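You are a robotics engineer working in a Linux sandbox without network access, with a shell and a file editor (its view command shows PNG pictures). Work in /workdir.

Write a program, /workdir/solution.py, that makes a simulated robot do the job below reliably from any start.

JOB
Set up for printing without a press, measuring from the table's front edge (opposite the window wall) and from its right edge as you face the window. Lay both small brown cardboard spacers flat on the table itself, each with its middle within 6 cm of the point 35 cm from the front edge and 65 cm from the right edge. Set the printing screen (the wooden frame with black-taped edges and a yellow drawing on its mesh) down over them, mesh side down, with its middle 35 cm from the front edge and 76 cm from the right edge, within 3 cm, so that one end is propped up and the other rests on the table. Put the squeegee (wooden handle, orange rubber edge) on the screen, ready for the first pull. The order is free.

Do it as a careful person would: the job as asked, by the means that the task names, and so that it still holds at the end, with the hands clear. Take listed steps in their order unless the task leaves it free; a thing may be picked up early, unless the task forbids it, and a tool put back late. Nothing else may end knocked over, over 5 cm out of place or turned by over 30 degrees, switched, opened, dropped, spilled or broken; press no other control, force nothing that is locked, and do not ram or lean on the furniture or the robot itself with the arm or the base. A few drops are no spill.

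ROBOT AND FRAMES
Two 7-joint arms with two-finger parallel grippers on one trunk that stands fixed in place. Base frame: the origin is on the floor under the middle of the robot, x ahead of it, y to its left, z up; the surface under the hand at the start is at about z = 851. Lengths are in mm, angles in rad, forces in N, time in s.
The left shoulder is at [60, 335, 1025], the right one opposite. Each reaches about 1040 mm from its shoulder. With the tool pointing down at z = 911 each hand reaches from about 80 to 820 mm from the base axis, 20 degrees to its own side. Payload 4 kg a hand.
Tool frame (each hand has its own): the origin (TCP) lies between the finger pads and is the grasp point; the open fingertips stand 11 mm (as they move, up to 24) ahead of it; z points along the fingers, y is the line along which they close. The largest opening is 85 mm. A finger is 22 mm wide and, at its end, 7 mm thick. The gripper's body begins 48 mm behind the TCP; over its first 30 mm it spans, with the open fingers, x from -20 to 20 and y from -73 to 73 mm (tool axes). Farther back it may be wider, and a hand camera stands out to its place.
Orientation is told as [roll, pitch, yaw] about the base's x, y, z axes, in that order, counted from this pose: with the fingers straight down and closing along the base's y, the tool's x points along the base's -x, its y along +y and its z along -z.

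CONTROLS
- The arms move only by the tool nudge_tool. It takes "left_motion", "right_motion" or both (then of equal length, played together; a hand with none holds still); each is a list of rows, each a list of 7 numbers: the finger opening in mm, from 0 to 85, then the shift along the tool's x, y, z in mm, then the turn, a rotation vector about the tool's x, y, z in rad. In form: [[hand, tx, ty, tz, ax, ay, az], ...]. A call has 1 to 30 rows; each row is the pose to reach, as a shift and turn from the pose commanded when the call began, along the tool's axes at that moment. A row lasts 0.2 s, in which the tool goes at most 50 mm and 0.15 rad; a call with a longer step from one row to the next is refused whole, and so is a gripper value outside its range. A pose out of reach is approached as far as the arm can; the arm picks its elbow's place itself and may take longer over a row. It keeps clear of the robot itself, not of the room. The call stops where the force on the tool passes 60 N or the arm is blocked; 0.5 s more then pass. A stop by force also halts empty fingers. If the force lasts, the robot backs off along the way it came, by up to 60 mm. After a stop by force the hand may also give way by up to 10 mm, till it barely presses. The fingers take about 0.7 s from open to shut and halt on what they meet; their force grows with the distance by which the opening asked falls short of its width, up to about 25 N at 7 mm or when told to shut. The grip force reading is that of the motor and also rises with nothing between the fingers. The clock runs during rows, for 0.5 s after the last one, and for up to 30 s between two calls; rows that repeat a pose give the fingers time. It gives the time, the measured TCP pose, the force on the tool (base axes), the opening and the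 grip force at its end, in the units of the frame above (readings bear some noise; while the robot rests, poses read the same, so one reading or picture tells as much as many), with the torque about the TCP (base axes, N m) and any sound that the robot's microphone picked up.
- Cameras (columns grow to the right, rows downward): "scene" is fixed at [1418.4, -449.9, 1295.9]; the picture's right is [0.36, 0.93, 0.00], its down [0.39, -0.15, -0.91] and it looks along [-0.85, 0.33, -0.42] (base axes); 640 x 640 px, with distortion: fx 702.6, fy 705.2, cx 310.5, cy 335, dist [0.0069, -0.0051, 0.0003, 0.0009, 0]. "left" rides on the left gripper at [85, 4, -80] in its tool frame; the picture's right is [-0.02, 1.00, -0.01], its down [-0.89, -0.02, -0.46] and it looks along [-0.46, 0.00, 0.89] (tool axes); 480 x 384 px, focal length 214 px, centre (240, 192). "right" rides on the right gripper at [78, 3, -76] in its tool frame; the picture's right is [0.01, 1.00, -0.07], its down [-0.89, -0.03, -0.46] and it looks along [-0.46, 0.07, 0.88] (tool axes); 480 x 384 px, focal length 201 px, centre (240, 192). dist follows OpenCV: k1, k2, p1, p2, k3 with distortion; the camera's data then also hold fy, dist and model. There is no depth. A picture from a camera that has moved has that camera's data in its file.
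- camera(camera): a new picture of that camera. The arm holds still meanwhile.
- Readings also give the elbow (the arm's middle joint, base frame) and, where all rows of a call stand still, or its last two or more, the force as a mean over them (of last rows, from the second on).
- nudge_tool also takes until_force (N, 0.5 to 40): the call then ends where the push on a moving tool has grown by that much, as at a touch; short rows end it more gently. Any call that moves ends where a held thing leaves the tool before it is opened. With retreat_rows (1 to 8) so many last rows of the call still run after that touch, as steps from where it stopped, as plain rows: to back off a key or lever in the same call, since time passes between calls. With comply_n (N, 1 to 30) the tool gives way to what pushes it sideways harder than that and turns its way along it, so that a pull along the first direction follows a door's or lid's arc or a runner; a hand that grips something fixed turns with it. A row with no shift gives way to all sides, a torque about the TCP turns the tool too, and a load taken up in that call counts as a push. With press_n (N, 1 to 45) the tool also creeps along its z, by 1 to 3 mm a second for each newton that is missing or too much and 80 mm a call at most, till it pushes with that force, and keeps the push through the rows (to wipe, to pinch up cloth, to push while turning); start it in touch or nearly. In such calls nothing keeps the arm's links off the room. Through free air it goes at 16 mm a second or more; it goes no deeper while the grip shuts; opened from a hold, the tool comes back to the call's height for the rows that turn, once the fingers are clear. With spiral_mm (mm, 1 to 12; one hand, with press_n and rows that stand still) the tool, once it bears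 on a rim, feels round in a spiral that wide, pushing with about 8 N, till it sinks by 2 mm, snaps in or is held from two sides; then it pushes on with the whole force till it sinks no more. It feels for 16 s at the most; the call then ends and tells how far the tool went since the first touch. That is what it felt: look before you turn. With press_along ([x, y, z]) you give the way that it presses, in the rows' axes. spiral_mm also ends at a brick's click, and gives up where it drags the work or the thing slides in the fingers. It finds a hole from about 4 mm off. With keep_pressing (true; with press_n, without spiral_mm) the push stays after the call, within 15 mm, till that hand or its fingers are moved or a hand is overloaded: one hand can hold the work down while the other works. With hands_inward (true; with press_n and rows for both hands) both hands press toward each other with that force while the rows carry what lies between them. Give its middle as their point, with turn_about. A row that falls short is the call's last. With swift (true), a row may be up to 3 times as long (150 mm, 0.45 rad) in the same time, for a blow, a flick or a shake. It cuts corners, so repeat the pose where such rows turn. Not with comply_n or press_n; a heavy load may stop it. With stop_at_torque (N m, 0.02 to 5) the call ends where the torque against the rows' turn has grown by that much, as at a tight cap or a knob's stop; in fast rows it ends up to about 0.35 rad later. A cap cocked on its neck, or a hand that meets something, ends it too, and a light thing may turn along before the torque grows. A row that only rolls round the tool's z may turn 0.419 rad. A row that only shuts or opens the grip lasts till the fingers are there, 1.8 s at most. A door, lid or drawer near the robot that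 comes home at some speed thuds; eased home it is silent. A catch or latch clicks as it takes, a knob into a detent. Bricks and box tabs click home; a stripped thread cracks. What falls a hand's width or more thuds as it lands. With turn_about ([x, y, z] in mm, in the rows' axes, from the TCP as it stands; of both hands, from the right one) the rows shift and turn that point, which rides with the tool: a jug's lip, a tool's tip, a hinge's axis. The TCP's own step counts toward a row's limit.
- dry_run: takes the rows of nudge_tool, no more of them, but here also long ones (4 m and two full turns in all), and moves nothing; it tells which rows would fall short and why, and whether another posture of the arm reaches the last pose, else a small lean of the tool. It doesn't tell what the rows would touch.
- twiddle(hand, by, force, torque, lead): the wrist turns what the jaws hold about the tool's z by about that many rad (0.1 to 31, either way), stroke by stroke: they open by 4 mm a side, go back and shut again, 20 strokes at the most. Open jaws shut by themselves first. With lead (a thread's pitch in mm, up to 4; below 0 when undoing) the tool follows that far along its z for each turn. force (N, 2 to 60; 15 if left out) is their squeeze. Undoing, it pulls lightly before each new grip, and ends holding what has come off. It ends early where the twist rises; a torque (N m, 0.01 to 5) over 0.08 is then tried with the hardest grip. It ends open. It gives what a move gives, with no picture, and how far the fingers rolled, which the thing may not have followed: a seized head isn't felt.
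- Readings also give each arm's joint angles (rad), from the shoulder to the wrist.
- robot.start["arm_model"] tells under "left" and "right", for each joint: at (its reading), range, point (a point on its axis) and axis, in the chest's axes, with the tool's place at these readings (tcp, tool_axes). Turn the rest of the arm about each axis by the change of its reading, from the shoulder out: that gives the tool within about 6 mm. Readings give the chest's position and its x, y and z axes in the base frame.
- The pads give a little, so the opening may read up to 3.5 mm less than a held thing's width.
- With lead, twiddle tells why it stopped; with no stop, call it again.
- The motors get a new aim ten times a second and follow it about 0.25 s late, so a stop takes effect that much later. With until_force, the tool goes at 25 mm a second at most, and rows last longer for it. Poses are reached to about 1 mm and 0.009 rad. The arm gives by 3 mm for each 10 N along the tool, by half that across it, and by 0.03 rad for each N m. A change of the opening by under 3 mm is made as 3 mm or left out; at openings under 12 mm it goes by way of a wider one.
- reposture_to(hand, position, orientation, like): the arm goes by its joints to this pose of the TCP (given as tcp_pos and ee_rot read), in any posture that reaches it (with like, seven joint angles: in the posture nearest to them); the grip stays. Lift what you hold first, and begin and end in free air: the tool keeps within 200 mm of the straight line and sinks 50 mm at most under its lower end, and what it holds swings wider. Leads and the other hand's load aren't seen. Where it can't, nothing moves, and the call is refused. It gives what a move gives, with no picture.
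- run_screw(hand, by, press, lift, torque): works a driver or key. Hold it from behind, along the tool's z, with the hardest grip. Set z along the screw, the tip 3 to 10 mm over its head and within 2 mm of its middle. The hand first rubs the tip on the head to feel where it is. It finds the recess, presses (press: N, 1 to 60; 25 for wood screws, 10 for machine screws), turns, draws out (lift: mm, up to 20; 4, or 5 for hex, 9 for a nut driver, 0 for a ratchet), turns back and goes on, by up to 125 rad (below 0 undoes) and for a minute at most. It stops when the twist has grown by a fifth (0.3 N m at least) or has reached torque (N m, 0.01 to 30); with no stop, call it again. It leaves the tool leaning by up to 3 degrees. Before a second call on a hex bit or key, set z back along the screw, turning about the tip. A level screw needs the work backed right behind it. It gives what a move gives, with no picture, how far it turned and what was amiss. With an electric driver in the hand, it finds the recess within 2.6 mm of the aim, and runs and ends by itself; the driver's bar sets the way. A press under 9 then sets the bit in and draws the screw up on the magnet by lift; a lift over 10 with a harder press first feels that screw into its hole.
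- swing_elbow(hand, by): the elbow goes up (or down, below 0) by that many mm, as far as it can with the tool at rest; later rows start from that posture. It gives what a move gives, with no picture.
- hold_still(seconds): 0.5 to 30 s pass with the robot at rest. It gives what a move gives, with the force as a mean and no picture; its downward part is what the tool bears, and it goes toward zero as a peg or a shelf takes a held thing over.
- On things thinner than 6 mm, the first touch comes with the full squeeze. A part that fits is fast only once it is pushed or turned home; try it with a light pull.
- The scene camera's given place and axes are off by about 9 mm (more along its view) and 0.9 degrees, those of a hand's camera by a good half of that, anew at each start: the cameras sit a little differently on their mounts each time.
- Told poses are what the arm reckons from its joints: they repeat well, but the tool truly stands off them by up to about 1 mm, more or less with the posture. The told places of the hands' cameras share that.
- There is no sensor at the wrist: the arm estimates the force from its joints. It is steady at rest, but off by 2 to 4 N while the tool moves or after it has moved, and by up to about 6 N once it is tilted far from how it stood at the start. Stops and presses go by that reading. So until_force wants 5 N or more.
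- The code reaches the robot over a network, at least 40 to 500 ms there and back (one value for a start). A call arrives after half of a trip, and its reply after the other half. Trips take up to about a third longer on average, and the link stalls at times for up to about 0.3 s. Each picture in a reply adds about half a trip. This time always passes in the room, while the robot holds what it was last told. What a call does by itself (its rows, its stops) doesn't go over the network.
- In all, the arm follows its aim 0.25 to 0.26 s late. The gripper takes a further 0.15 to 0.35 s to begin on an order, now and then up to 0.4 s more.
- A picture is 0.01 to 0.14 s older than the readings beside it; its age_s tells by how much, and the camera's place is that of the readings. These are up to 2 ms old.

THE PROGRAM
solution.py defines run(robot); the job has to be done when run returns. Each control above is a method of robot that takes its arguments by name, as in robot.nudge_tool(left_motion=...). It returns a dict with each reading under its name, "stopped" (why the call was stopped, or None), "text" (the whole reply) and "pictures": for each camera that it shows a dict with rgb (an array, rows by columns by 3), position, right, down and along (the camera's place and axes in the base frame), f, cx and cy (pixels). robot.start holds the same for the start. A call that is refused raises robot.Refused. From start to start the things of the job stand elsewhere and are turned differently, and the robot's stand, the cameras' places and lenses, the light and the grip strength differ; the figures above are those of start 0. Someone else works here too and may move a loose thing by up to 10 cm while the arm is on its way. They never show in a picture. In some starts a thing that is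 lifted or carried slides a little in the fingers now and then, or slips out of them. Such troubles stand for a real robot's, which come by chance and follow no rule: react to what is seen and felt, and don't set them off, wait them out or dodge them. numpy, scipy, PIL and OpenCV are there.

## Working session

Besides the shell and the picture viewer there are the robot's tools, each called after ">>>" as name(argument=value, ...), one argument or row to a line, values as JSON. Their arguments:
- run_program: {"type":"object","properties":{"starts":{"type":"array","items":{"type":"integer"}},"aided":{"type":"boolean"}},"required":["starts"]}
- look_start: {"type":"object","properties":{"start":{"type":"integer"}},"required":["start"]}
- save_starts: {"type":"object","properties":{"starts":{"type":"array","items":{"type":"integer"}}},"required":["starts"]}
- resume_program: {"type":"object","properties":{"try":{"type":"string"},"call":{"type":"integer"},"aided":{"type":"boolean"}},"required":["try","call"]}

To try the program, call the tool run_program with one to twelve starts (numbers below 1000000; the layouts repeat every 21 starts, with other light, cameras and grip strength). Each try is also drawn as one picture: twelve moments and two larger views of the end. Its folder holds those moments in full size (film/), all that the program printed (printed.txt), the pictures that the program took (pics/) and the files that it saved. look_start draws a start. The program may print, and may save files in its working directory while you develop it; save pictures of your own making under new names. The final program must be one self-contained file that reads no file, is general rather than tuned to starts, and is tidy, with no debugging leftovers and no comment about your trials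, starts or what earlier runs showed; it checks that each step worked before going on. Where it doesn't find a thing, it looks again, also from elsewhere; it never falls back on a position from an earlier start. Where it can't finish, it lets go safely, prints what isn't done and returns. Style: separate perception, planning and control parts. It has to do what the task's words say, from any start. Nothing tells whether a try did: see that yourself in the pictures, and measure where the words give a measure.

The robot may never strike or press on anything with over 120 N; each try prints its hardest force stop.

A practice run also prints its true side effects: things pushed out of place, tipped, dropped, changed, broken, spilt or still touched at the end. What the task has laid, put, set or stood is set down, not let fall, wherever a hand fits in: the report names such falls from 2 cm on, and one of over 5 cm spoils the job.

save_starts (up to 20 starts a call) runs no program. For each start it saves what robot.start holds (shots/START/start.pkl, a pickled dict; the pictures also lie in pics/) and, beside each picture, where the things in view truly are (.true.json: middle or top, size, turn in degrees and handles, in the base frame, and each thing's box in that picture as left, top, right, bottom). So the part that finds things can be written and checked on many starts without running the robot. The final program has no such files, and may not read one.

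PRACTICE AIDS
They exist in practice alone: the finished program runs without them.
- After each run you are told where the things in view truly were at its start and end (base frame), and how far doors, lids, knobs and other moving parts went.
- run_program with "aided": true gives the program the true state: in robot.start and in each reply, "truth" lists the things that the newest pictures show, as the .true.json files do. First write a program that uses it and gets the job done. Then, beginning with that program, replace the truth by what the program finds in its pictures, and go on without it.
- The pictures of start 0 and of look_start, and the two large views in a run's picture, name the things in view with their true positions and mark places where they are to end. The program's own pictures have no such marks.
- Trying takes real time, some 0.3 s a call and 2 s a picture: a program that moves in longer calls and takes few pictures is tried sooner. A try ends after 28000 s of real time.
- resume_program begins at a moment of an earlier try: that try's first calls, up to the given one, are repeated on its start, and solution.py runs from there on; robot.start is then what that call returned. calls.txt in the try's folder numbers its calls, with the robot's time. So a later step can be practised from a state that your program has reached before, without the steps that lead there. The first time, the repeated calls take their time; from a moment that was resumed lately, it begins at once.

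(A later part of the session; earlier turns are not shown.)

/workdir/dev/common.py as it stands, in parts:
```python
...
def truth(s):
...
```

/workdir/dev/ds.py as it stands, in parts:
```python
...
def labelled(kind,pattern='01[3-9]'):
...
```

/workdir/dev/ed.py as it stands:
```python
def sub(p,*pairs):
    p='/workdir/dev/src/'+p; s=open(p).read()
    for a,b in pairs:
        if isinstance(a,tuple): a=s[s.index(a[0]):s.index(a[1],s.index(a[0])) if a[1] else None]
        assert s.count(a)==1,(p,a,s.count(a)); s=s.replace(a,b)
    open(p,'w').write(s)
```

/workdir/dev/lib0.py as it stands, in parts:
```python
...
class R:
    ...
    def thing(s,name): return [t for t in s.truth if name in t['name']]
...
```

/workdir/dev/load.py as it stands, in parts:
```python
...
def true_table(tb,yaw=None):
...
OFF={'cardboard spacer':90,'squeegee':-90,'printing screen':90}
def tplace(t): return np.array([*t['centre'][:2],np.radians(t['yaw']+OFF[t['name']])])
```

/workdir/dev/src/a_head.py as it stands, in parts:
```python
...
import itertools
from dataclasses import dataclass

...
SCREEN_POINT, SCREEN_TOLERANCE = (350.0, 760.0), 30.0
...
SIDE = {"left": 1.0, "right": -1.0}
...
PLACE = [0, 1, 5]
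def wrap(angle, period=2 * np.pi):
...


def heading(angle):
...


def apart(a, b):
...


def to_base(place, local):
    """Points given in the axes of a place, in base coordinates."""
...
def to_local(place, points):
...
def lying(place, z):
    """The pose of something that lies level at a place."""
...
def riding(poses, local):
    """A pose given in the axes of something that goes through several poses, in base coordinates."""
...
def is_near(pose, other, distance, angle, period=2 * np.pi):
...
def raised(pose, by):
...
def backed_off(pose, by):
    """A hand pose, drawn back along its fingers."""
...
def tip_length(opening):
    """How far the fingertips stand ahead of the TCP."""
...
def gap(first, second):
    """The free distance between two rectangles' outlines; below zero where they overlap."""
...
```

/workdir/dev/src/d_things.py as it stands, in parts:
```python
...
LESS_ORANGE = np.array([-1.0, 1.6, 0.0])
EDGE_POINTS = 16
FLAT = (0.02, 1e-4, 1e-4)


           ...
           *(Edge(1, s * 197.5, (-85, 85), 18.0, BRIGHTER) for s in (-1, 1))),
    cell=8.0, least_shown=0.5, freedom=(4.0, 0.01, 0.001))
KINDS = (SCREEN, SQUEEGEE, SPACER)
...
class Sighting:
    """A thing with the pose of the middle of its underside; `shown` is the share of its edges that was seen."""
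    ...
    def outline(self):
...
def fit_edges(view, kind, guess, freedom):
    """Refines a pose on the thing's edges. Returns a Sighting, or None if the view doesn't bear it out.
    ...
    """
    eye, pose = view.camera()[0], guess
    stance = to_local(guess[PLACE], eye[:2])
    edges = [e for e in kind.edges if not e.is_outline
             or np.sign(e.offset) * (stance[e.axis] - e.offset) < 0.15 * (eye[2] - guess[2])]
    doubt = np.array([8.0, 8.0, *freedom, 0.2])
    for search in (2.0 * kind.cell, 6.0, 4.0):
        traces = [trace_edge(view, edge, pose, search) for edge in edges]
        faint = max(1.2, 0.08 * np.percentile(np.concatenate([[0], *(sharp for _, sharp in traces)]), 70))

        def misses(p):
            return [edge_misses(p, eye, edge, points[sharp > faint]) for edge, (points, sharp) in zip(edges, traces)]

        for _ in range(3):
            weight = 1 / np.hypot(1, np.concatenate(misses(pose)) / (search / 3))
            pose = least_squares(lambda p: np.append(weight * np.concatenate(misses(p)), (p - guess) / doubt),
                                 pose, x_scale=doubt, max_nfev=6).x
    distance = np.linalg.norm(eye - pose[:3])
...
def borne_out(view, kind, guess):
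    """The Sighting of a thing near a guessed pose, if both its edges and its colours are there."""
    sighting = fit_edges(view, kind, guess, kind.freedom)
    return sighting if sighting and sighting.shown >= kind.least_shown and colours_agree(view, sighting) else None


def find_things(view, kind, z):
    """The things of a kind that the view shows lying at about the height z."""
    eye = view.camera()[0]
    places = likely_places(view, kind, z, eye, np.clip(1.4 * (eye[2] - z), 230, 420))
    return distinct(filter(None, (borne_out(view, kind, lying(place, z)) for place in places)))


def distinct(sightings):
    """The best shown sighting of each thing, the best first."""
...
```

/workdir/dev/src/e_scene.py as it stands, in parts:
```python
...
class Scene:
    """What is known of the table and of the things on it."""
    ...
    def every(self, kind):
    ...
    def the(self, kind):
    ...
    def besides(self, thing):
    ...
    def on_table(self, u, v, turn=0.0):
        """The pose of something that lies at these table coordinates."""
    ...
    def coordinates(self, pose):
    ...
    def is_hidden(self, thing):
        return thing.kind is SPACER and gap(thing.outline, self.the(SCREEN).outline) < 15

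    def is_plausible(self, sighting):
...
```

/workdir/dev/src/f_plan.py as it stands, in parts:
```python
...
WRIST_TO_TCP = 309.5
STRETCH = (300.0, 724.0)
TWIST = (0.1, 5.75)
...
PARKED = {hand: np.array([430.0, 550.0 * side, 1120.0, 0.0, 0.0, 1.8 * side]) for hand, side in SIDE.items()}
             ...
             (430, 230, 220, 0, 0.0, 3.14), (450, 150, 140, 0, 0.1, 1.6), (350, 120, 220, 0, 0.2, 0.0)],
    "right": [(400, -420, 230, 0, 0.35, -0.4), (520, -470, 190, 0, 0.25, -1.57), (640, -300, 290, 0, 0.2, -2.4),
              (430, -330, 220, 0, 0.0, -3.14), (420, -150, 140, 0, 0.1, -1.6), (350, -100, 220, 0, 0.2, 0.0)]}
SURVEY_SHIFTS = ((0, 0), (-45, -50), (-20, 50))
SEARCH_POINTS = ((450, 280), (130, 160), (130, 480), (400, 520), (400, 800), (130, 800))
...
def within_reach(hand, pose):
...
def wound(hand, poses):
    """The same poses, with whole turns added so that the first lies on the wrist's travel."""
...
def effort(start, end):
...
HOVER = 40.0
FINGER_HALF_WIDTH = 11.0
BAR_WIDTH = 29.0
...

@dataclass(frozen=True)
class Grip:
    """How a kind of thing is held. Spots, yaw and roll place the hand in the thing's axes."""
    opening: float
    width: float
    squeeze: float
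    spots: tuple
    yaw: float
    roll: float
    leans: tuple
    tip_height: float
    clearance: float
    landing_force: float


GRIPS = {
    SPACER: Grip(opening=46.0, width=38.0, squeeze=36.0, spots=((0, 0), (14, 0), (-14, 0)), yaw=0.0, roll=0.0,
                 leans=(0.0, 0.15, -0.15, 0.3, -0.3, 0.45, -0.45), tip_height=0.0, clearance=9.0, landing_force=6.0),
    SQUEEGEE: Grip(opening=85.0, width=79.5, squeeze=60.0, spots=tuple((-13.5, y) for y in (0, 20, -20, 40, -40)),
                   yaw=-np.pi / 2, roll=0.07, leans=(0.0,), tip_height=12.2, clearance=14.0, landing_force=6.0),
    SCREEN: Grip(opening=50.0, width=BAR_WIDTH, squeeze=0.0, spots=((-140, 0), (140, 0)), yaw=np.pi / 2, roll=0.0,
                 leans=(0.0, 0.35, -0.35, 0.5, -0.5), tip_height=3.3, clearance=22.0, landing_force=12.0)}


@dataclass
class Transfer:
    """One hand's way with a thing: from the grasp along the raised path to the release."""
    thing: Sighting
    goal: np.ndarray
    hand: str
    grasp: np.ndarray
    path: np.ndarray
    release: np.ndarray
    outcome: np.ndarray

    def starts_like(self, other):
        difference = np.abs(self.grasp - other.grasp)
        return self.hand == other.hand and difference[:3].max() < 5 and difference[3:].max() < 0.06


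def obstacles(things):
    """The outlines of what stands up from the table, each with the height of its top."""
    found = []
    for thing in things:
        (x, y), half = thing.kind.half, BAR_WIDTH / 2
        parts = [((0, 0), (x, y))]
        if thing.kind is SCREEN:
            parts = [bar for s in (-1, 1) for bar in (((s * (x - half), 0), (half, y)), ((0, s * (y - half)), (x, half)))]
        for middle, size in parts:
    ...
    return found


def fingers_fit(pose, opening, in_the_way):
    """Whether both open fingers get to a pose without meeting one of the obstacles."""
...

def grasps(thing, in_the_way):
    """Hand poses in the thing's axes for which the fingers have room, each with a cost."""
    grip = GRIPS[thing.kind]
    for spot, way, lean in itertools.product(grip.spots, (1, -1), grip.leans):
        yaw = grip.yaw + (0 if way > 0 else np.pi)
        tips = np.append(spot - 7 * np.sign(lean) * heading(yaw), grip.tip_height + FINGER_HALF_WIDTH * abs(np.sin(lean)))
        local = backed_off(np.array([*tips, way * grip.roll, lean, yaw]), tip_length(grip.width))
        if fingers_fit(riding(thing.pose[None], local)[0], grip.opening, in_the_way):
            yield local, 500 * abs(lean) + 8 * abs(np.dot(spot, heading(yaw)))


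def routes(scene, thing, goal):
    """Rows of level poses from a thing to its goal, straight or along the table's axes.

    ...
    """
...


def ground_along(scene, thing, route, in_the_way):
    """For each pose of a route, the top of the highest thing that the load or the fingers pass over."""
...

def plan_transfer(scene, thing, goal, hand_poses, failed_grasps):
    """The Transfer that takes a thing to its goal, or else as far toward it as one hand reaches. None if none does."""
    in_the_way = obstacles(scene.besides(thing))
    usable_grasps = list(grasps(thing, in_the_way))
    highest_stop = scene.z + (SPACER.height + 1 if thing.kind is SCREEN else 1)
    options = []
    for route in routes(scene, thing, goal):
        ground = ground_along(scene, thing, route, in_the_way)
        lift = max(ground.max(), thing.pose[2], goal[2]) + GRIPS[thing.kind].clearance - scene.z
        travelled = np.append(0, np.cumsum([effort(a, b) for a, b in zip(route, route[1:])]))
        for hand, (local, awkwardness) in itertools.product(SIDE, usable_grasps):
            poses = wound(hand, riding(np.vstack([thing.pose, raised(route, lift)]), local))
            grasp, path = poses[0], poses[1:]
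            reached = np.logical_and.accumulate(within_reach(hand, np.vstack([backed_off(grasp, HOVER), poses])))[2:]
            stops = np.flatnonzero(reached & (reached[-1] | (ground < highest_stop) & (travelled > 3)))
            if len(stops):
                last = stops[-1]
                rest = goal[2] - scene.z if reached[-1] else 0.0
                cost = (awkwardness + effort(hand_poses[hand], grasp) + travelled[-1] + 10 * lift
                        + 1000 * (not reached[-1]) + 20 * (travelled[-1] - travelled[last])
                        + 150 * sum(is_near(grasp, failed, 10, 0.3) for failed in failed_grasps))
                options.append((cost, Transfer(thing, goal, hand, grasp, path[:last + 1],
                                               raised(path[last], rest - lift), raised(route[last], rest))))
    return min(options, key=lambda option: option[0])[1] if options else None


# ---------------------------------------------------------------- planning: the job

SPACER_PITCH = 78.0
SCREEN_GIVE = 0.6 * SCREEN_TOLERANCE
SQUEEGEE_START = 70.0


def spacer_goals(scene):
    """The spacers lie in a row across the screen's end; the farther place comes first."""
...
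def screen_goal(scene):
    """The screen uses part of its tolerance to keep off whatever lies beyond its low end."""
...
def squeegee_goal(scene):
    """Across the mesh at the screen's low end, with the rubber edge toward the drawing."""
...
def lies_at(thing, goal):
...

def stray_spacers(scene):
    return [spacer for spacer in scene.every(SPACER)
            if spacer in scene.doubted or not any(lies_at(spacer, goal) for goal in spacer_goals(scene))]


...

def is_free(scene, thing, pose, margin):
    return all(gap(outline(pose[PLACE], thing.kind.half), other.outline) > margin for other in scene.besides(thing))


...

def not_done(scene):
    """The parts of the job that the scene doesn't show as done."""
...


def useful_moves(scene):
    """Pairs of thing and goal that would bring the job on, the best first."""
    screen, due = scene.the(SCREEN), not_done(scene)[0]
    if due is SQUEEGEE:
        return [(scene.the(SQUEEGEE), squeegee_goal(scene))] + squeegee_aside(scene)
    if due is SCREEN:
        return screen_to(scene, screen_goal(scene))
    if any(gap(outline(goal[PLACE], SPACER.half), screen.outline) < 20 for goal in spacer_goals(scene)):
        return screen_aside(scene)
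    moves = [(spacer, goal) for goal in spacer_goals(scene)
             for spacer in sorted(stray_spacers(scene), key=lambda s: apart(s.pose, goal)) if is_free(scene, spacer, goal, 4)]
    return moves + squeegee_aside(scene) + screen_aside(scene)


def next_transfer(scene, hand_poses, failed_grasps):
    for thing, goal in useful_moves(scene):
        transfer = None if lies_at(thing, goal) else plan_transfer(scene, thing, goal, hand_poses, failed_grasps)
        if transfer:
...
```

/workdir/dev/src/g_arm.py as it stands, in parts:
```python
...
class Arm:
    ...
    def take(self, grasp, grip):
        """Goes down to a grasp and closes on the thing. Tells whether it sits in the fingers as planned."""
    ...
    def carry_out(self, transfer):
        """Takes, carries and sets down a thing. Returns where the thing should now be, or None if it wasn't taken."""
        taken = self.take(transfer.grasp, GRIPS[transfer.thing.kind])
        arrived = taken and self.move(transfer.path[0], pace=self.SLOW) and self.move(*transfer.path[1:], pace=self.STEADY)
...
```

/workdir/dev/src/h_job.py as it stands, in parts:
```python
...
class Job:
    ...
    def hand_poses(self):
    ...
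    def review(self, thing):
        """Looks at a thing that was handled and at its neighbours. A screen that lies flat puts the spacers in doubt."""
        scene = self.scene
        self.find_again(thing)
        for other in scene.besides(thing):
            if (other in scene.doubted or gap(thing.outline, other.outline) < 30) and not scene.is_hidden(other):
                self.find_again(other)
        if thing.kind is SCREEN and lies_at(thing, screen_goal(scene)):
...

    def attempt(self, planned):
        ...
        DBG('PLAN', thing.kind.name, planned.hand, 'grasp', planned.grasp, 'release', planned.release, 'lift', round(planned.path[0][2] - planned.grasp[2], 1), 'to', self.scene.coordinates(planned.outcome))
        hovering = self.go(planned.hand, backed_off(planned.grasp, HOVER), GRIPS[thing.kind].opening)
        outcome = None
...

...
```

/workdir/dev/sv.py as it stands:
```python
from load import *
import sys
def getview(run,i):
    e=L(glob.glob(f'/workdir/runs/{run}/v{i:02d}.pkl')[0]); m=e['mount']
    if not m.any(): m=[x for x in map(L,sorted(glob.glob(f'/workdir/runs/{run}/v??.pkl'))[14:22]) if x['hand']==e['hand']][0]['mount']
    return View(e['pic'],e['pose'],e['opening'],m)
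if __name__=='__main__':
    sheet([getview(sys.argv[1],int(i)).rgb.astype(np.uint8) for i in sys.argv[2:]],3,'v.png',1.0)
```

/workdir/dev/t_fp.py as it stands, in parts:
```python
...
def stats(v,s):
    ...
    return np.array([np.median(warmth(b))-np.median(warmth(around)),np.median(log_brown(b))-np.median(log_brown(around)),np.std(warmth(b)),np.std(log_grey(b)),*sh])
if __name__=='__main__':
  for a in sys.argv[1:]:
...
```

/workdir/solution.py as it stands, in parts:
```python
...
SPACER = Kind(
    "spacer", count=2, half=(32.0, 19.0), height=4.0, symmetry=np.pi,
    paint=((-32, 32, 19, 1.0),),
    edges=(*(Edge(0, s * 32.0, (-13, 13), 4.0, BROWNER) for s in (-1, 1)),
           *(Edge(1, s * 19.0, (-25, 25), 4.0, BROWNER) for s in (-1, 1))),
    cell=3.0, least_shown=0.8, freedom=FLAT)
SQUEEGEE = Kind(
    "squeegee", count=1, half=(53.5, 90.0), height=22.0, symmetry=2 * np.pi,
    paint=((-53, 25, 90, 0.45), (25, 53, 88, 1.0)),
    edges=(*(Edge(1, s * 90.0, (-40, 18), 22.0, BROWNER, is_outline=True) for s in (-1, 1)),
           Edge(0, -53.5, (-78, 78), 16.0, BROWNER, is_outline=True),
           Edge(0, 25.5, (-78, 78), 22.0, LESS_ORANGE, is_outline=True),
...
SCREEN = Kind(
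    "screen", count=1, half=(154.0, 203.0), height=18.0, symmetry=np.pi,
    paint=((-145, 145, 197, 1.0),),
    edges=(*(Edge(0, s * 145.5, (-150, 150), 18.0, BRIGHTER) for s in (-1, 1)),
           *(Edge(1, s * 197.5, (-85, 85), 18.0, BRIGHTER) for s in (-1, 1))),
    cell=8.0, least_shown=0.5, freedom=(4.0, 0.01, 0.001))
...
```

View /workdir/dev/z1.png

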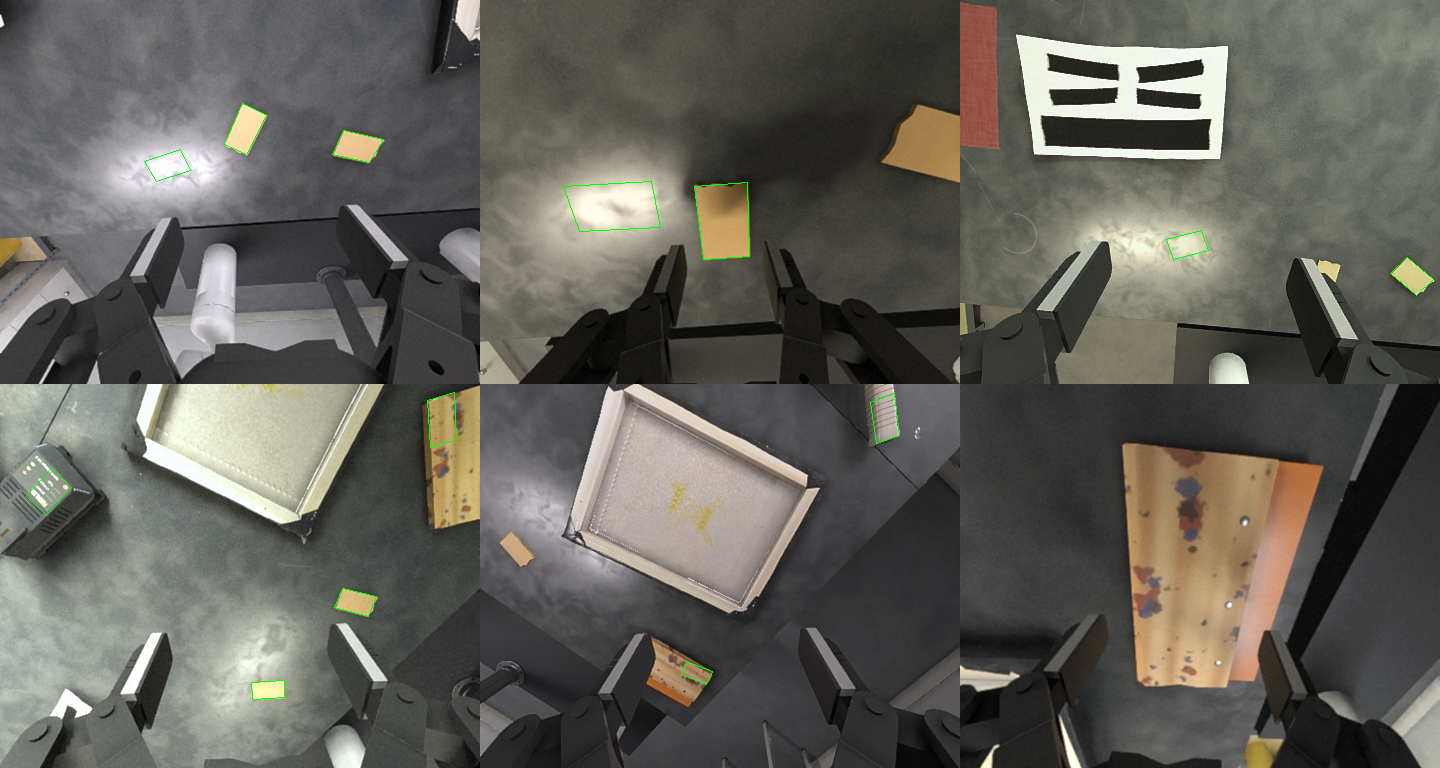

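```bash
cd /workdir/dev; cat > t_fp2.py <<'E'
from t_fp import *
D=labelled(SPACER); R=[]
for run,i,v,pose,z,ok in D:
    s=borne_out(v,SPACER,pose)
    if s: st=stats(v,s); R.append((np.nanmin(st[4:]),run,i,st))
    else: print('none',run,i)
for r in sorted(R,key=lambda r:r[0])[:8]: print(*r)
print(len(R)); A=np.array([r[3] for r in R]); print(np.nanpercentile(A,[0,5,50,100],axis=0))
E
python t_fp2.py 2>&1 | grep -v -i warn; cat t_sp.py
```

```text
2.7473643211541887 013_start17 16 [ 0.06  0.48  0.04  0.02  7.59 22.94 15.17  2.75]
2.8629715953755657 014_start19 16 [ 0.39  0.69  0.01  0.03  3.46 19.    2.86 15.84]
7.823127587614261 013_start4 18 [ 0.37  0.72  0.01  0.01  7.82 28.79 20.   11.17]
9.4389744725697 013_start18 21 [ 0.49  1.28  0.01  0.17  9.44 20.86 23.56 21.06]
9.881471870637414 013_start3 18 [ 0.37  1.04  0.01  0.04 16.81 17.56 21.5   9.88]
11.582046039153193 014_start20 18 [ 0.42  1.18  0.02  0.12 11.58 13.78 15.75 14.79]
11.783412154754705 014_start13 20 [ 0.4   1.13  0.01  0.04 18.12 18.91 22.15 11.78]
11.869276055629395 013_start11 16 [ 0.37  1.05  0.01  0.02 17.35 24.84 23.97 11.87]
108
[[ 0.03  0.48  0.01  0.    3.46 12.96  2.86  2.75]
 [ 0.08  0.63  0.01  0.01 12.9  14.84 15.76 14.1 ]
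 [ 0.36  1.1   0.02  0.02 23.44 24.47 24.06 24.49]
 [ 0.49  1.34  0.06  0.2  35.89 33.28 39.65 37.27]]
from sv import *
np.set_printoptions(suppress=True,precision=2,linewidth=220)
C=[('012_start17',15,854,(566,120,-113)),('012_start17',16,854,(566,120,-113)),('012_start17',23,854,(566,120,-113)),('012_start18',21,853,(456,111,-91)),('012_start18',22,853,(456,111,-91)),('012_start18',24,853,(456,111,-91)),('012_start18',5,853,(456,111,-91)),('012_start18',6,853,(456,111,-91)),('012_start17',29,854,(712,54,-96))]
ims=[]
for run,i,z,(x,y,a) in C:
    v=getview(run,i); ims.append(v.rgb.astype(np.uint8)); g=lying([x,y,np.radians(a+90)],z); eye=v.camera()[0]
    lp=likely_places(v,SPACER,z,eye,np.clip(1.4*(eye[2]-z),230,420)); s=fit_edges(v,SPACER,g,FLAT)
    print(run,i,'likely',[round(apart(p,g)) for p in lp],'fit',s and (s.pose-g,s.shown),s and colours_agree(v,s))
    kind=SPACER; X,Y=np.meshgrid(*(np.linspace(-h-10,h+10,48) for h in kind.half)); col,seen=v.sample(posed(g,np.dstack([X,Y,X*0+3])))
    band=col[seen&(abs(X)<27)&(abs(Y)<14)]; ar=col[seen&((abs(X)>35)|(abs(Y)>22))]
    print('    in',np.median(band,0),'out',np.median(ar,0),'tone',np.median(warmth(band))-np.median(warmth(ar)),'sd',np.std(warmth(band)),np.std(log_grey(band)),[np.median(trace_edge(v,e,g,4)[1]).round(1) for e in SPACER.edges])
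sheet(ims,3,'v.png',1.0)
```

```bash
cd /workdir/dev; python - <<'E'
from ed import sub
sub('d_things.py',
('''        faint = max(1.2, 0.08 * np.percentile(np.concatenate([[0], *(sharp for _, sharp in traces)]), 70))
''','''        crisp = np.percentile(np.concatenate([[0], *(sharp for _, sharp in traces)]), 70)
        if crisp < SOFTEST_OUTLINE:
            return None
        faint = max(1.2, 0.08 * crisp)
'''),
('EDGE_POINTS = 16\n','EDGE_POINTS = 16\nSOFTEST_OUTLINE = 5.0  # grey levels a sample; patches of glare stay below it\n'),
('''    return distinct(filter(None, (borne_out(view, kind, lying(place, z)) for place in places)))
''','''    guesses = [lying(place + (0, 0, turn), z) for place in places for turn in np.arange(0, kind.symmetry, np.pi)]
    return distinct(filter(None, (borne_out(view, kind, guess) for guess in guesses)))
'''),
('''    sighting = fit_edges(view, kind, guess, kind.freedom)
    return sighting if''','''    sighting = fit_edges(view, kind, guess, kind.freedom)
    if sighting and not is_near(sighting.pose, guess, 3, 0.04):
        sighting = fit_edges(view, kind, lying(sighting.place, guess[2]), kind.freedom) or sighting
    return sighting if'''))
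E
(OMP_NUM_THREADS=1 timeout 570 python t_all.py '01[34]' SQUEEGEE,SPACER,SCREEN 0 > o_a.txt 2>&1 &  OMP_NUM_THREADS=1 timeout 570 python t_all.py '01[34]' SQUEEGEE,SPACER,SCREEN 1 > o_b.txt 2>&1; wait); cat o_a.txt o_b.txt
```

```text
  FALSE 013_start11 10 spacer [746. 127.] 57 0.98
  FALSE 013_start11 10 spacer [147.  71.] -74 0.86
  FALSE 013_start11 13 spacer [162.  60.] -80 0.84
013_start11 {'squeegee': 5, 'spacer': 16, 'screen': 2}
013_start17 {'squeegee': 5, 'spacer': 15, 'screen': 1}
  FALSE 013_start3 14 spacer [193. 273.] -77 0.84
013_start3 {'squeegee': 3, 'spacer': 15, 'screen': 1}
014_start0 {'squeegee': 4, 'spacer': 15, 'screen': 1}
  FALSE 014_start13 10 spacer [229. 190.] -11 0.81
  miss 014_start13 23 squeegee False
  FALSE 014_start13 32 spacer [114. 408.] -76 0.86
  miss 014_start13 40 squeegee True
014_start13 {'squeegee': 3, 'spacer': 15, 'screen': 1}
  miss 014_start15 25 squeegee False
014_start15 {'squeegee': 4, 'spacer': 12, 'screen': 1}
  FALSE 014_start20 10 spacer [166. 228.] -51 0.83
  FALSE 014_start20 14 spacer [161. 230.] -56 0.88
  FALSE 014_start20 26 spacer [114. 404.] 94 0.84
014_start20 {'squeegee': 4, 'spacer': 15, 'screen': 1}
  FALSE 014_start6 14 spacer [ 81. 223.] 58 0.89
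014_start6 {'squeegee': 4, 'spacer': 12, 'screen': 1}
  miss 014_start8 35 squeegee False
  FALSE 014_start8 41 screen [349. 780.] 2 0.5
014_start8 {'squeegee': 3, 'spacer': 12, 'screen': 1}
  FALSE 013_start12 11 screen [136. 365.] -1 0.52
013_start12 {'squeegee': 4, 'spacer': 14, 'screen': 1}
  miss 013_start18 24 squeegee False
  miss 013_start18 25 squeegee True
013_start18 {'squeegee': 4, 'spacer': 13, 'screen': 0}
  miss 013_start4 21 squeegee False
013_start4 {'squeegee': 5, 'spacer': 14, 'screen': 1}
014_start10 {'squeegee': 4, 'spacer': 14, 'screen': 2}
014_start14 {'squeegee': 4, 'spacer': 14, 'screen': 1}
014_start19 {'squeegee': 3, 'spacer': 12, 'screen': 1}
014_start5 {'squeegee': 2, 'spacer': 17, 'screen': 1}
  FALSE 014_start7 4 spacer [257. 198.] -30 0.91
  FALSE 014_start7 4 spacer [664. 645.] -98 0.89
  FALSE 014_start7 16 spacer [260. 197.] -27 0.88
  FALSE 014_start7 17 spacer [272. 201.] -22 0.84
  FALSE 014_start7 30 spacer [112. 405.] -83 0.83
014_start7 {'squeegee': 5, 'spacer': 15, 'screen': 0}
  FALSE 014_start9 1 spacer [217.  99.] -16 0.84
  FALSE 014_start9 26 spacer [113. 409.] -83 0.81
014_start9 {'squeegee': 4, 'spacer': 14, 'screen': 1}
```

```bash
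cd /workdir/dev; cat t_reach.py; cat > t_lay.py <<'E'
from ds import *
import json
for s in range(21):
    T={}
    for f in glob.glob(f'/workdir/shots/{s}/pics/*.true.json')+glob.glob(f'/workdir/shots/{s}/*.true.json'):
        j=json.load(open(f)); j=j if isinstance(j,list) else j.get('things',j)
        for t in j:
            if 'centre' in t or 'middle' in t: c=t.get('centre',t.get('middle')); T[t['name'],tuple(c)]=t
    if s==0: print(list(T.values())[0], {k[0] for k in T})
    tb=[t for k,t in T.items() if k[0]=='work table'][0]; tab=true_table(tb)
    print(s,tab[:2].round(),round(np.degrees(tab[2])),*[(k[0][-7:],*to_local(tab,t['centre'][:2]).round().astype(int).tolist(),round(np.degrees(wrap(tplace(t)[2]-tab[2])))) for k,t in sorted(T.items()) if k[0] in OFF])
E
python t_lay.py
```

```text
from load import *
np.set_printoptions(suppress=True,precision=0,linewidth=200)
def stretch(h,p): return np.linalg.norm(backed_off(np.array(p,float),309.5)[:3]-SHOULDER[h])
for s in range(24):
    T=truth(s); tb=[t for t in T if 'table' in t['name']][0]; tab=true_table(tb); z=tb['foot_top_z'][1]
    g=lambda n:[tplace(t) for t in T if n in t['name']]
    sc=g('screen')[0]; sq=g('squeegee')[0]; sp=g('spacer')
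    b=to_base(sc,(-140,0)); e=to_base(tab,(210,742)); q=to_base(tab,(350,826)); sl=to_base(tab,(382,635))
    O=[outline(p,SPACER.half) for p in sp]; osq=outline(sq,SQUEEGEE.half); osc=outline(sc,SCREEN.half)
    print(s,z,'bar R',round(stretch('right',[*b,z+70,0,0,0])),'end R',round(stretch('right',[*e,z+52,0,0,0])),'sq goal L',round(stretch('left',[*q,z+70,0,0,0])),'slot L',round(stretch('left',[*sl,z+60,0,0,0])),
      'sq L/R',round(stretch('left',[*sq[:2],z+70,0,0,0])),round(stretch('right',[*sq[:2],z+70,0,0,0])),'sq umax',round(to_local(tab,osq)[:,0].max()),'gaps',round(gap(*O)) if len(O)>1 else None,round(min(gap(o,osq) for o in O)),round(min(gap(o,osc) for o in O)),round(gap(osq,osc)),'vmax',round(to_local(tab,osc)[:,1].max()),sorted({t['name'] for t in T}-{'cardboard spacer','squeegee','printing screen','work table'}))
{'name': 'cardboard spacer', 'centre': [455.0, -21.0, 853.0], 'size': [38.0, 64.0, 4.0], 'yaw': 136.0, 'tilt': 0, 'foot_top_z': [851.0, 855.0], 'box': [106, 131, 154, 173]} {'cardboard spacer', 'printing screen', 'squeegee', 'work table'}
0 [ 273. -504.] -7 (' spacer', 122, 502, -127) (' spacer', 128, 576, -167) (' screen', 427, 320, 13) ('queegee', 96, 274, 1)
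1 [ 258. -454.] 1 (' spacer', 183, 779, -33) (' spacer', 180, 552, -156) (' screen', 504, 289, 13) ('queegee', 204, 207, 93)
2 [ 318. -461.] 5 (' spacer', 131, 738, 128) (' spacer', 156, 569, -72) (' screen', 518, 327, 13) ('queegee', 148, 387, 142)
3 [ 397. -518.] 6 (' spacer', 169, 636, -87) (' spacer', 174, 507, -23) (' screen', 484, 318, 12) ('queegee', 157, 336, -178)
4 [ 300. -479.] -3 (' spacer', 155, 523, -50) (' spacer', 189, 607, -10) (' screen', 474, 270, 13) ('queegee', 107, 374, 4)
5 [ 266. -544.] 0 (' spacer', 113, 742, -7) (' spacer', 133, 595, -125) (' screen', 531, 275, 13) ('queegee', 103, 265, 147)
6 [ 272. -473.] 2 (' spacer', 154, 600, -168) (' spacer', 156, 515, 175) (' screen', 427, 308, 13) ('queegee', 103, 293, 140)
7 [ 313. -425.] 6 (' spacer', 162, 713, 41) (' spacer', 158, 476, -156) (' screen', 504, 288, 13) ('queegee', 198, 215, -127)
8 [ 322. -531.] 2 (' spacer', 141, 560, 87) (' spacer', 166, 734, -117) (' screen', 525, 297, 12) ('queegee', 62, 392, -176)
9 [ 350. -516.] 6 (' spacer', 199, 668, -34) (' spacer', 191, 555, 92) (' screen', 471, 315, 13) ('queegee', 136, 108, -122)
10 [ 260. -555.] -2 (' spacer', 170, 782, 7) (' spacer', 189, 599, 146) (' screen', 458, 313, 13) ('queegee', 146, 79, 29)
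11 [ 255. -479.] 0 (' spacer', 136, 542, -107) (' spacer', 176, 712, 150) (' screen', 423, 303, 13) ('queegee', 111, 136, -174)
12 [ 300. -516.] -1 (' spacer', 121, 575, -26) (' spacer', 128, 844, 109) (' screen', 463, 325, 13) ('queegee', 136, 221, 87)
13 [ 320. -461.] 4 (' spacer', 176, 659, -74) (' spacer', 218, 476, -18) (' screen', 526, 306, 12) ('queegee', 166, 172, -106)
14 [ 298. -562.] 0 (' spacer', 147, 655, -129) (' spacer', 162, 789, -135) (' screen', 499, 290, 13) ('queegee', 145, 233, 42)
15 [ 274. -484.] -3 (' spacer', 137, 582, -25) (' spacer', 153, 754, 16) (' screen', 526, 275, 13) ('queegee', 69, 344, 43)
16 [ 249. -572.] -7 (' spacer', 140, 528, 58) (' spacer', 178, 628, -53) (' screen', 519, 271, 13) ('queegee', 126, 244, 114)
17 [ 301. -553.] -5 (' spacer', 166, 597, 4) (' spacer', 206, 694, -18) (' screen', 444, 285, 13) ('queegee', 69, 182, 10)
18 [ 364. -503.] 2 (' spacer', 113, 610, -3) (' spacer', 155, 462, 69) (' screen', 526, 296, 12) ('queegee', 102, 169, 78)
19 [ 333. -532.] 1 (' spacer', 110, 438, -130) (' spacer', 127, 594, -64) (' screen', 485, 271, 13) ('queegee', 194, 150, -29)
20 [ 247. -568.] -4 (' spacer', 182, 487, 84) (' spacer', 198, 696, -91) (' screen', 515, 296, 13) ('queegee', 107, 260, -144)
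```

```bash
cd /workdir/dev; cat > t_mc.py <<'E'
"""planner-only Monte Carlo over random layouts"""
from ds import *
import collections
VERB[0]=False
def layout(rng,wide):
    yaw=np.radians(rng.uniform(-7-wide/10,7+wide/10)); u0=rng.uniform(240-wide,352+wide); v0=rng.uniform(455-wide,565+wide)
    table=np.array([*to_base(np.array([0,0,yaw]),(u0,-v0)),yaw]); sc=Scene(table,rng.uniform(841,861)); sc.bare_until=939
    def put(kind,ur,vr,yr):
        while True:
            p=sc.on_table(rng.uniform(*ur),rng.uniform(*vr),rng.uniform(*yr)); s=Sighting(kind,p)
            if all(gap(s.outline,o.outline)>GAP for o in sc.things) and to_local(table,s.outline).min()>0: sc.things.append(s); return
    put(SCREEN,(420-wide,535+wide),(268-wide,330+wide),(0.21-wide/200,0.23+wide/200)); put(SQUEEGEE,(60,210+wide),(75,400+wide),(-3.14,3.14))
    for _ in range(2): put(SPACER,(105-wide,220+wide),(430-wide,850+wide),(-3.14,3.14))
    return sc
def simulate(sc):
    hp=dict(PARKED); steps=[]
    for _ in range(14):
        nd=not_done(sc)
        if not nd: return steps,'ok'
        try: t=next_transfer(sc,hp,[])
        except Unfinished: return steps,'stuck '+nd[0].name
        steps.append(t.thing.kind.name[:2]+t.hand[0].upper()); t.thing.pose=t.outcome; hp=dict(PARKED); hp[t.hand]=t.release
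    return steps,'loop '+nd[0].name
if __name__=='__main__':
    wide=float(sys.argv[1]); GAP=float(sys.argv[3]); C=collections.Counter()
    for seed in range(int(sys.argv[2])):
        sc=layout(np.random.default_rng(seed),wide); d=[(t.kind.name[:2],*t.pose[:2].round().astype(int).tolist()) for t in sc.things]
        steps,res=simulate(sc); C[res,len(steps) if res=='ok' else 0]+=1
        if res!='ok': print(seed,res,' '.join(steps),sc.table,d,flush=True)
    print(sorted(C.items()))
E
python - <<'E'
from ds import *
R=[]
for s in range(21):
    tb=[t for t in truth(s) if 'table' in t['name']][0]; tab=true_table(tb); R.append([*-to_local(tab,(0,0)),np.degrees(tab[2])])
print(np.array(R).T.round())
E
(OMP_NUM_THREADS=1 timeout 570 python t_mc.py 0 150 10 > o_a.txt 2>&1 &  OMP_NUM_THREADS=1 timeout 570 python t_mc.py 30 150 5 > o_b.txt 2>&1; wait); cat o_a.txt o_b.txt
```

```text
[[ 332.  250.  277.  340.  324.  266.  255.  267.  303.  294.  279.  255.  309.  287.  298.  299.  316.  348.  346.  324.  286.]
 [-467. -459. -487. -557. -463. -544. -482. -456. -542. -550. -546. -479. -511. -482. -562. -469. -538. -525. -515. -538. -549.]
 [  -7.    1.    5.    6.   -3.    0.    2.    6.    2.    6.   -2.    0.   -1.    4.    0.   -3.   -7.   -5.    2.    1.   -4.]]
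142 stuck screen spL spL [ 189.03 -552.03   -0.12] [('sc', 732, -289), ('sq', 308, -376), ('sp', 446, 192), ('sp', 442, -118)]
[(('ok', 4), 1), (('ok', 5), 146), (('ok', 6), 2), (('stuck screen', 0), 1)]
8 stuck screen spL spL sqR [ 350.2  -501.23   -0.06] [('sc', 909, -249), ('sq', 484, -396), ('sp', 499, 14), ('sp', 507, 281)]
25 loop screen spL spL sqR sqR sqR sqR sqR sqR sqR sqR sqR sqR sqR sqR [ 154.02 -483.41   -0.12] [('sc', 573, -270), ('sq', 369, -381), ('sp', 424, 269), ('sp', 369, 76)]
47 stuck screen spL spL sqR [ 380.92 -473.65    0.08] [('sc', 915, -150), ('sq', 573, -199), ('sp', 521, 322), ('sp', 541, 236)]
68 stuck screen spL spL sqR [ 352.96 -541.43   -0.01] [('sc', 915, -222), ('sq', 509, -250), ('sp', 461, 218), ('sp', 526, 7)]
120 loop spacer sqL sqL sqL sqL sqL sqL sqL sqL sqL sqL sqL sqL sqL sqL [ 275.74 -437.05    0.12] [('sc', 725, -72), ('sq', 350, -2), ('sp', 279, 195), ('sp', 302, 240)]
142 stuck screen spL spR [ 136.5  -565.63   -0.17] [('sc', 712, -309), ('sq', 274, -387), ('sp', 437, 183), ('sp', 427, -173)]
143 stuck screen spL spL sqL [ 362.38 -522.16   -0.03] [('sc', 886, -192), ('sq', 496, -172), ('sp', 591, 222), ('sp', 570, 97)]
147 stuck screen spL spL sqR [ 430.07 -466.28    0.17] [('sc', 902, -108), ('sq', 576, -221), ('sp', 526, 17), ('sp', 431, -29)]
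[(('loop screen', 0), 1), (('loop spacer', 0), 1), (('ok', 4), 1), (('ok', 5), 132), (('ok', 6), 9), (('stuck screen', 0), 6)]
```

```bash
cd /workdir/dev; python - <<'E'
from ed import sub
sub('d_things.py',('cell=8.0, least_shown=0.5,','cell=8.0, least_shown=0.55,'))
sub('e_scene.py',
('''        return thing.kind is SPACER and gap(thing.outline, self.the(SCREEN).outline) < 15
''','''        return thing.kind is SPACER and any(gap(thing.outline, other.outline) < 0.8 * other.kind.height
                                            for other in self.besides(thing))
'''))
sub('f_plan.py',
('STRETCH = (300.0, 724.0)','STRETCH = (265.0, 724.0)'),
('''    "right": [(400, -420, 230, 0, 0.35, -0.4), (520, -470, 190, 0, 0.25, -1.57), (640, -300, 290, 0, 0.2, -2.4),
              (430, -330, 220, 0, 0.0, -3.14), (420, -150, 140, 0, 0.1, -1.6), (350, -100, 220, 0, 0.2, 0.0)]}''',
'''    "right": [(400, -420, 230, 0, 0.35, -0.4), (520, -470, 190, 0, 0.25, -1.57), (640, -300, 290, 0, 0.2, -2.4),
              (700, -220, 290, 0, 0.4, -2.95), (430, -330, 220, 0, 0.0, -3.14), (420, -150, 140, 0, 0.1, -1.6),
              (350, -100, 220, 0, 0.2, 0.0)]}'''),
(('@dataclass(frozen=True)\nclass Grip','def obstacles'),'''@dataclass(frozen=True)
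class Grip:
    """A way to hold a thing. Spots, yaw and roll place the hand in the thing's axes; with no clearance it is slid."""
    opening: float
    width: float
    squeeze: float
    spots: tuple
    yaw: float
    leans: tuple
    tip_height: float
    clearance: float
    roll: float = 0.0
    landing_force: float = 6.0
    cost: float = 0.0


SPACER_SIDES = Grip(opening=46.0, width=38.0, squeeze=36.0, spots=((0, 0), (14, 0), (-14, 0)), yaw=0.0,
                    leans=(0.0, 0.15, -0.15, 0.3, -0.3, 0.45, -0.45), tip_height=0.0, clearance=9.0)
SPACER_ENDS = replace(SPACER_SIDES, opening=72.0, width=64.0, squeeze=62.0, spots=((0, 0),), yaw=np.pi / 2,
                      leans=(0.0,), cost=2000.0)
SQUEEGEE_HANDLE = Grip(opening=85.0, width=79.5, squeeze=60.0, spots=tuple((-13.5, y) for y in (0, 20, -20, 40, -40)),
                       yaw=-np.pi / 2, leans=(0.0,), tip_height=12.2, clearance=14.0, roll=0.07)
SQUEEGEE_ASLANT = replace(SQUEEGEE_HANDLE, spots=((-13.5, 0),), leans=(0.3, -0.3), cost=2000.0)
SCREEN_SIDE = Grip(opening=50.0, width=BAR_WIDTH, squeeze=0.0, spots=((-140, 0), (140, 0)), yaw=np.pi / 2,
                   leans=(0.0, 0.35, -0.35, 0.5, -0.5), tip_height=3.3, clearance=22.0, landing_force=12.0)
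SCREEN_END = replace(SCREEN_SIDE, spots=tuple(itertools.product((-85, 85), (-189, 189))), yaw=0.0,
                     leans=(0.5, -0.5, 0.7, -0.7), clearance=0.0, cost=500.0)
GRIPS = {SPACER: (SPACER_SIDES, SPACER_ENDS), SQUEEGEE: (SQUEEGEE_HANDLE, SQUEEGEE_ASLANT),
         SCREEN: (SCREEN_SIDE, SCREEN_END)}


@dataclass
class Transfer:
    """One hand's way with a thing: from the grasp along the raised path to the release."""
    thing: Sighting
    goal: np.ndarray
    hand: str
    grip: Grip
    grasp: np.ndarray
    path: np.ndarray
    release: np.ndarray
    outcome: np.ndarray

    def starts_like(self, other):
        difference = np.abs(self.grasp - other.grasp)
        same_hold = self.hand == other.hand and self.grip is other.grip
        return same_hold and difference[:3].max() < 5 and difference[3:].max() < 0.06


'''),
(('def grasps(','def routes'),'''def grasps(thing, in_the_way):
    """The ways to take a thing for which the fingers have room: grip, hand pose in the thing's axes, and cost."""
    for grip in GRIPS[thing.kind]:
        for spot, way, lean in itertools.product(grip.spots, (1, -1), grip.leans):
            yaw = grip.yaw + (0 if way > 0 else np.pi)
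            tips = [*(spot - 7 * np.sign(lean) * heading(yaw)), grip.tip_height + FINGER_HALF_WIDTH * abs(np.sin(lean))]
            local = backed_off(np.array([*tips, way * grip.roll, lean, yaw]), tip_length(grip.width))
            if fingers_fit(riding(thing.pose[None], local)[0], grip.opening, in_the_way):
                yield grip, local, grip.cost + 500 * abs(lean) + 8 * abs(np.dot(spot, heading(yaw)))


'''),
(('def plan_transfer','# ---------------------------------------------------------------- planning: the job'),'''def plan_transfer(scene, thing, goal, hand_poses, failed_grasps):
    """The Transfer that takes a thing to its goal, or else as far toward it as one hand reaches. None if none does."""
    in_the_way = obstacles(scene.besides(thing))
    usable_grasps = list(grasps(thing, in_the_way))
    highest_stop = scene.z + (SPACER.height + 1 if thing.kind is SCREEN else 1)
    options = []
    for route in routes(scene, thing, goal):
        ground = ground_along(scene, thing, route, in_the_way)
        hurdle = max(ground.max(), thing.pose[2], goal[2]) - scene.z
        travelled = np.append(0, np.cumsum([effort(a, b) for a, b in zip(route, route[1:])]))
        for hand, (grip, local, awkwardness) in itertools.product(SIDE, usable_grasps):
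            lift = hurdle + grip.clearance
            poses = wound(hand, riding(np.vstack([thing.pose, raised(route, lift)]), local))
            grasp, path = poses[0], poses[1:]
            reached = np.logical_and.accumulate(within_reach(hand, np.vstack([backed_off(grasp, HOVER), poses])))[2:]
            stops = np.flatnonzero(reached & (reached[-1] | (ground < highest_stop) & (travelled > 3)))
            if len(stops) and (grip.clearance or hurdle < 1):
                last = stops[-1]
                rest = goal[2] - scene.z if reached[-1] else 0.0
                cost = (awkwardness + effort(hand_poses[hand], grasp) + travelled[-1] + 10 * lift
                        + 1000 * (not reached[-1]) + 20 * (travelled[-1] - travelled[last])
                        + 150 * sum(is_near(grasp, failed, 10, 0.3) for failed in failed_grasps))
                options.append((cost, Transfer(thing, goal, hand, grip, grasp, path[:last + 1],
                                               raised(path[last], rest - lift), raised(route[last], rest))))
    return min(options, key=lambda option: option[0])[1] if options else None


'''),
(('def is_free(','def not_done'),'''def keeps_off(kind, pose, outlines, margin):
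    return all(gap(outline(pose[PLACE], kind.half), other) > margin for other in outlines)


def is_free(scene, thing, pose, margin):
    return keeps_off(thing.kind, pose, [other.outline for other in scene.besides(thing)], margin)


def squeegee_aside(scene, outlines):
    """Moves that put the squeegee along the front edge, off these outlines. None if it is off them already."""
    squeegee = scene.the(SQUEEGEE)
    if keeps_off(SQUEEGEE, squeegee.pose, outlines, ELBOW_ROOM):
        return None
    turn = np.pi * round((squeegee.pose[5] - scene.table[2]) / np.pi)
    goals = [scene.on_table(u, v, turn) for u in (80, 62) for v in (480, 400, 560, 320, 640, 240, 720, 160, 800)]
    return [(squeegee, goal) for goal in goals
            if is_free(scene, squeegee, goal, ELBOW_ROOM) and keeps_off(SQUEEGEE, goal, outlines, ELBOW_ROOM + 8)]


def screen_to(scene, goal):
    """The move of the screen to a goal or, while the squeegee is in its way, those that clear it."""
    screen = scene.the(SCREEN)
    clearing = squeegee_aside(scene, [outline(pose[PLACE], SCREEN.half) for pose in next(routes(scene, screen, goal))])
    return [(screen, goal)] if clearing is None else clearing


def screen_nearer(scene):
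    """Moves that bring the screen within reach."""
    pose = scene.the(SCREEN).pose
    u, v = scene.coordinates(pose)
    return screen_to(scene, scene.on_table(min(u, SCREEN_POINT[0] + 120), v, pose[5] - scene.table[2]))


def screen_aside(scene, outlines):
    """Moves that take the screen off these outlines."""
    if keeps_off(SCREEN, scene.the(SCREEN).pose, outlines, ELBOW_ROOM):
        return []
    goals = [scene.on_table(u, v) for v in (330, 280, 230) for u in (SCREEN_POINT[0], SCREEN_POINT[0] + 90)]
    return [move for goal in goals if keeps_off(SCREEN, goal, outlines, ELBOW_ROOM + 8) for move in screen_to(scene, goal)]


'''),
(('def useful_moves','def next_transfer'),'''def useful_moves(scene):
    """Pairs of thing and goal that would bring the job on, the best first."""
    due = not_done(scene)[0]
    if due is SQUEEGEE:
        return [(scene.the(SQUEEGEE), squeegee_goal(scene))]
    if due is SCREEN:
        return screen_to(scene, screen_goal(scene)) + screen_nearer(scene)
    places = [outline(goal[PLACE], SPACER.half) for goal in spacer_goals(scene)]
    wanted = places + [spacer.outline for spacer in scene.every(SPACER)]
    if not keeps_off(SCREEN, scene.the(SCREEN).pose, places, 20):
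        return screen_aside(scene, wanted)
    moves = [(spacer, goal) for goal in spacer_goals(scene)
             for spacer in sorted(stray_spacers(scene), key=lambda s: apart(s.pose, goal)) if is_free(scene, spacer, goal, 4)]
    return moves + (squeegee_aside(scene, wanted) or []) + screen_aside(scene, wanted)


'''),
('SQUEEGEE_START = 70.0\n','SQUEEGEE_START = 70.0\nELBOW_ROOM = 32.0\n'))
sub('a_head.py',('from dataclasses import dataclass','from dataclasses import dataclass, replace'))
sub('g_arm.py',('self.take(transfer.grasp, GRIPS[transfer.thing.kind])','self.take(transfer.grasp, transfer.grip)'))
sub('h_job.py',('GRIPS[thing.kind].opening','planned.grip.opening'),
('''        """Looks at a thing that was handled and at its neighbours. A screen that lies flat puts the spacers in doubt."""
''','''        """Looks at a thing that was handled, at its neighbours and at the spacers that have been laid.

        A screen that lies flat puts the spacers in doubt.
        """
'''),
('''            if (other in scene.doubted or gap(thing.outline, other.outline) < 30) and not scene.is_hidden(other):
''','''            laid = other.kind is SPACER and is_laid(scene, other)
            if (laid or gap(thing.outline, other.outline) < ELBOW_ROOM) and not scene.is_hidden(other):
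'''))
sub('f_plan.py',('''def stray_spacers(scene):
    return [spacer for spacer in scene.every(SPACER)
            if spacer in scene.doubted or not any(lies_at(spacer, goal) for goal in spacer_goals(scene))]
''','''def is_laid(scene, spacer):
    return any(lies_at(spacer, goal) for goal in spacer_goals(scene))


def stray_spacers(scene):
    return [spacer for spacer in scene.every(SPACER) if spacer in scene.doubted or not is_laid(scene, spacer)]
'''))
E
sed -i 's/ELBOW_ROOM/FINGER_ROOM/g' src/*.py
sed -i 's/steps.append(t.thing.kind.name\[:2\]+t.hand\[0\].upper())/steps.append(t.thing.kind.name[:2]+t.hand[0].upper()+("*" if t.grip.cost else ""))/; s/if res!=.ok.: print/if res!="ok" or "*" in "".join(steps): print/' t_mc.py
(OMP_NUM_THREADS=1 timeout 570 python t_mc.py 0 200 6 > o_a.txt 2>&1 &  OMP_NUM_THREADS=1 timeout 570 python t_mc.py 40 200 5 > o_b.txt 2>&1; wait); cat o_a.txt o_b.txt
```

```text
63 ok spL spL scR sqL* [ 358.09 -471.43    0.01] [('sc', 797, -186), ('sq', 458, -260), ('sp', 511, 166), ('sp', 515, -6)]
69 ok spL spL* sqR scR sqL [ 309.75 -544.17    0.02] [('sc', 778, -216), ('sq', 482, -236), ('sp', 489, -106), ('sp', 495, 176)]
140 ok spL spL scR sqR sqL* [ 331.15 -519.66    0.04] [('sc', 808, -197), ('sq', 419, -386), ('sp', 418, 212), ('sp', 456, 151)]
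[(('ok', 4), 8), (('ok', 5), 188), (('ok', 6), 4)]
8 ok spL spL sqR scR* scR sqL [ 357.13 -500.37   -0.07] [('sc', 924, -254), ('sq', 495, -395), ('sp', 503, 10), ('sp', 513, 288)]
13 ok spL spL* sqR scR sqL [ 440.1  -512.67    0.14] [('sc', 781, -99), ('sq', 501, -128), ('sp', 478, 299), ('sp', 542, -45)]
18 ok spL spL sqR scR* scR sqL [ 319.39 -481.06   -0.04] [('sc', 900, -195), ('sq', 498, -239), ('sp', 475, 272), ('sp', 591, 373)]
31 ok spL spL* sqL scR sqL sqL [ 294.14 -503.49    0.15] [('sc', 764, -194), ('sq', 397, -48), ('sp', 306, 108), ('sp', 330, 50)]
47 ok spL spL sqR scR* scR sqL [ 389.89 -469.26    0.09] [('sc', 931, -144), ('sq', 588, -187), ('sp', 527, 333), ('sp', 550, 244)]
58 ok spL spL sqR scR* scR sqL [ 334.15 -486.98   -0.07] [('sc', 896, -280), ('sq', 508, -326), ('sp', 519, 21), ('sp', 643, 325)]
68 ok spL spL sqR scR* scR sqL [ 359.61 -545.14   -0.01] [('sc', 932, -222), ('sq', 521, -248), ('sp', 461, 219), ('sp', 534, -1)]
91 ok spL spL sqR scR* scR sqL [ 325.99 -599.87   -0.08] [('sc', 897, -290), ('sq', 573, -399), ('sp', 495, 197), ('sp', 539, 49)]
100 ok spL spL sqL scL* scL sqL [ 372.21 -425.66    0.13] [('sc', 897, -42), ('sq', 561, -72), ('sp', 558, 135), ('sp', 461, 281)]
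118 ok spL spL sqL scL* scL sqL [ 451.83 -398.8     0.17] [('sc', 957, -20), ('sq', 550, -130), ('sp', 499, 310), ('sp', 496, 507)]
124 ok spL spL sqR scR* scR sqL [ 414.27 -557.19    0.11] [('sc', 880, -143), ('sq', 559, -303), ('sp', 492, -76), ('sp', 447, 199)]
126 ok spL spL sqR scR sqL sqL* [ 293.4  -491.68   -0.19] [('sc', 904, -300), ('sq', 519, -420), ('sp', 540, -51), ('sp', 521, 231)]
138 ok spL spL sqR scR* scR sqL [ 365.3  -511.44    0.03] [('sc', 905, -184), ('sq', 489, -337), ('sp', 478, 161), ('sp', 466, 290)]
142 ok spL spR sqL* scR sqL [ 118.79 -569.31   -0.18] [('sc', 705, -315), ('sq', 262, -390), ('sp', 434, 180), ('sp', 421, -192)]
143 ok spL spL sqL scL* scR sqL [ 370.32 -523.69   -0.03] [('sc', 900, -188), ('sq', 509, -166), ('sp', 606, 225), ('sp', 582, 94)]
147 ok spL spL sqR scR* scR sqL [ 444.01 -460.42    0.19] [('sc', 916, -98), ('sq', 591, -207), ('sp', 535, 17), ('sp', 429, -34)]
154 ok spL spL sqL scL* scL sqL [ 341.06 -443.08    0.03] [('sc', 890, -186), ('sq', 554, -34), ('sp', 457, 441), ('sp', 535, 71)]
179 ok spL spL sqR scR* scR scL sqL [ 471.19 -529.11    0.16] [('sc', 948, -201), ('sq', 660, -277), ('sp', 556, -118), ('sp', 460, 336)]
183 ok spL spL sqR scR* scL sqL [ 461.86 -473.29    0.17] [('sc', 927, -53), ('sq', 554, -251), ('sp', 606, 123), ('sp', 561, 392)]
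[(('ok', 4), 4), (('ok', 5), 171), (('ok', 6), 24), (('ok', 7), 1)]
```

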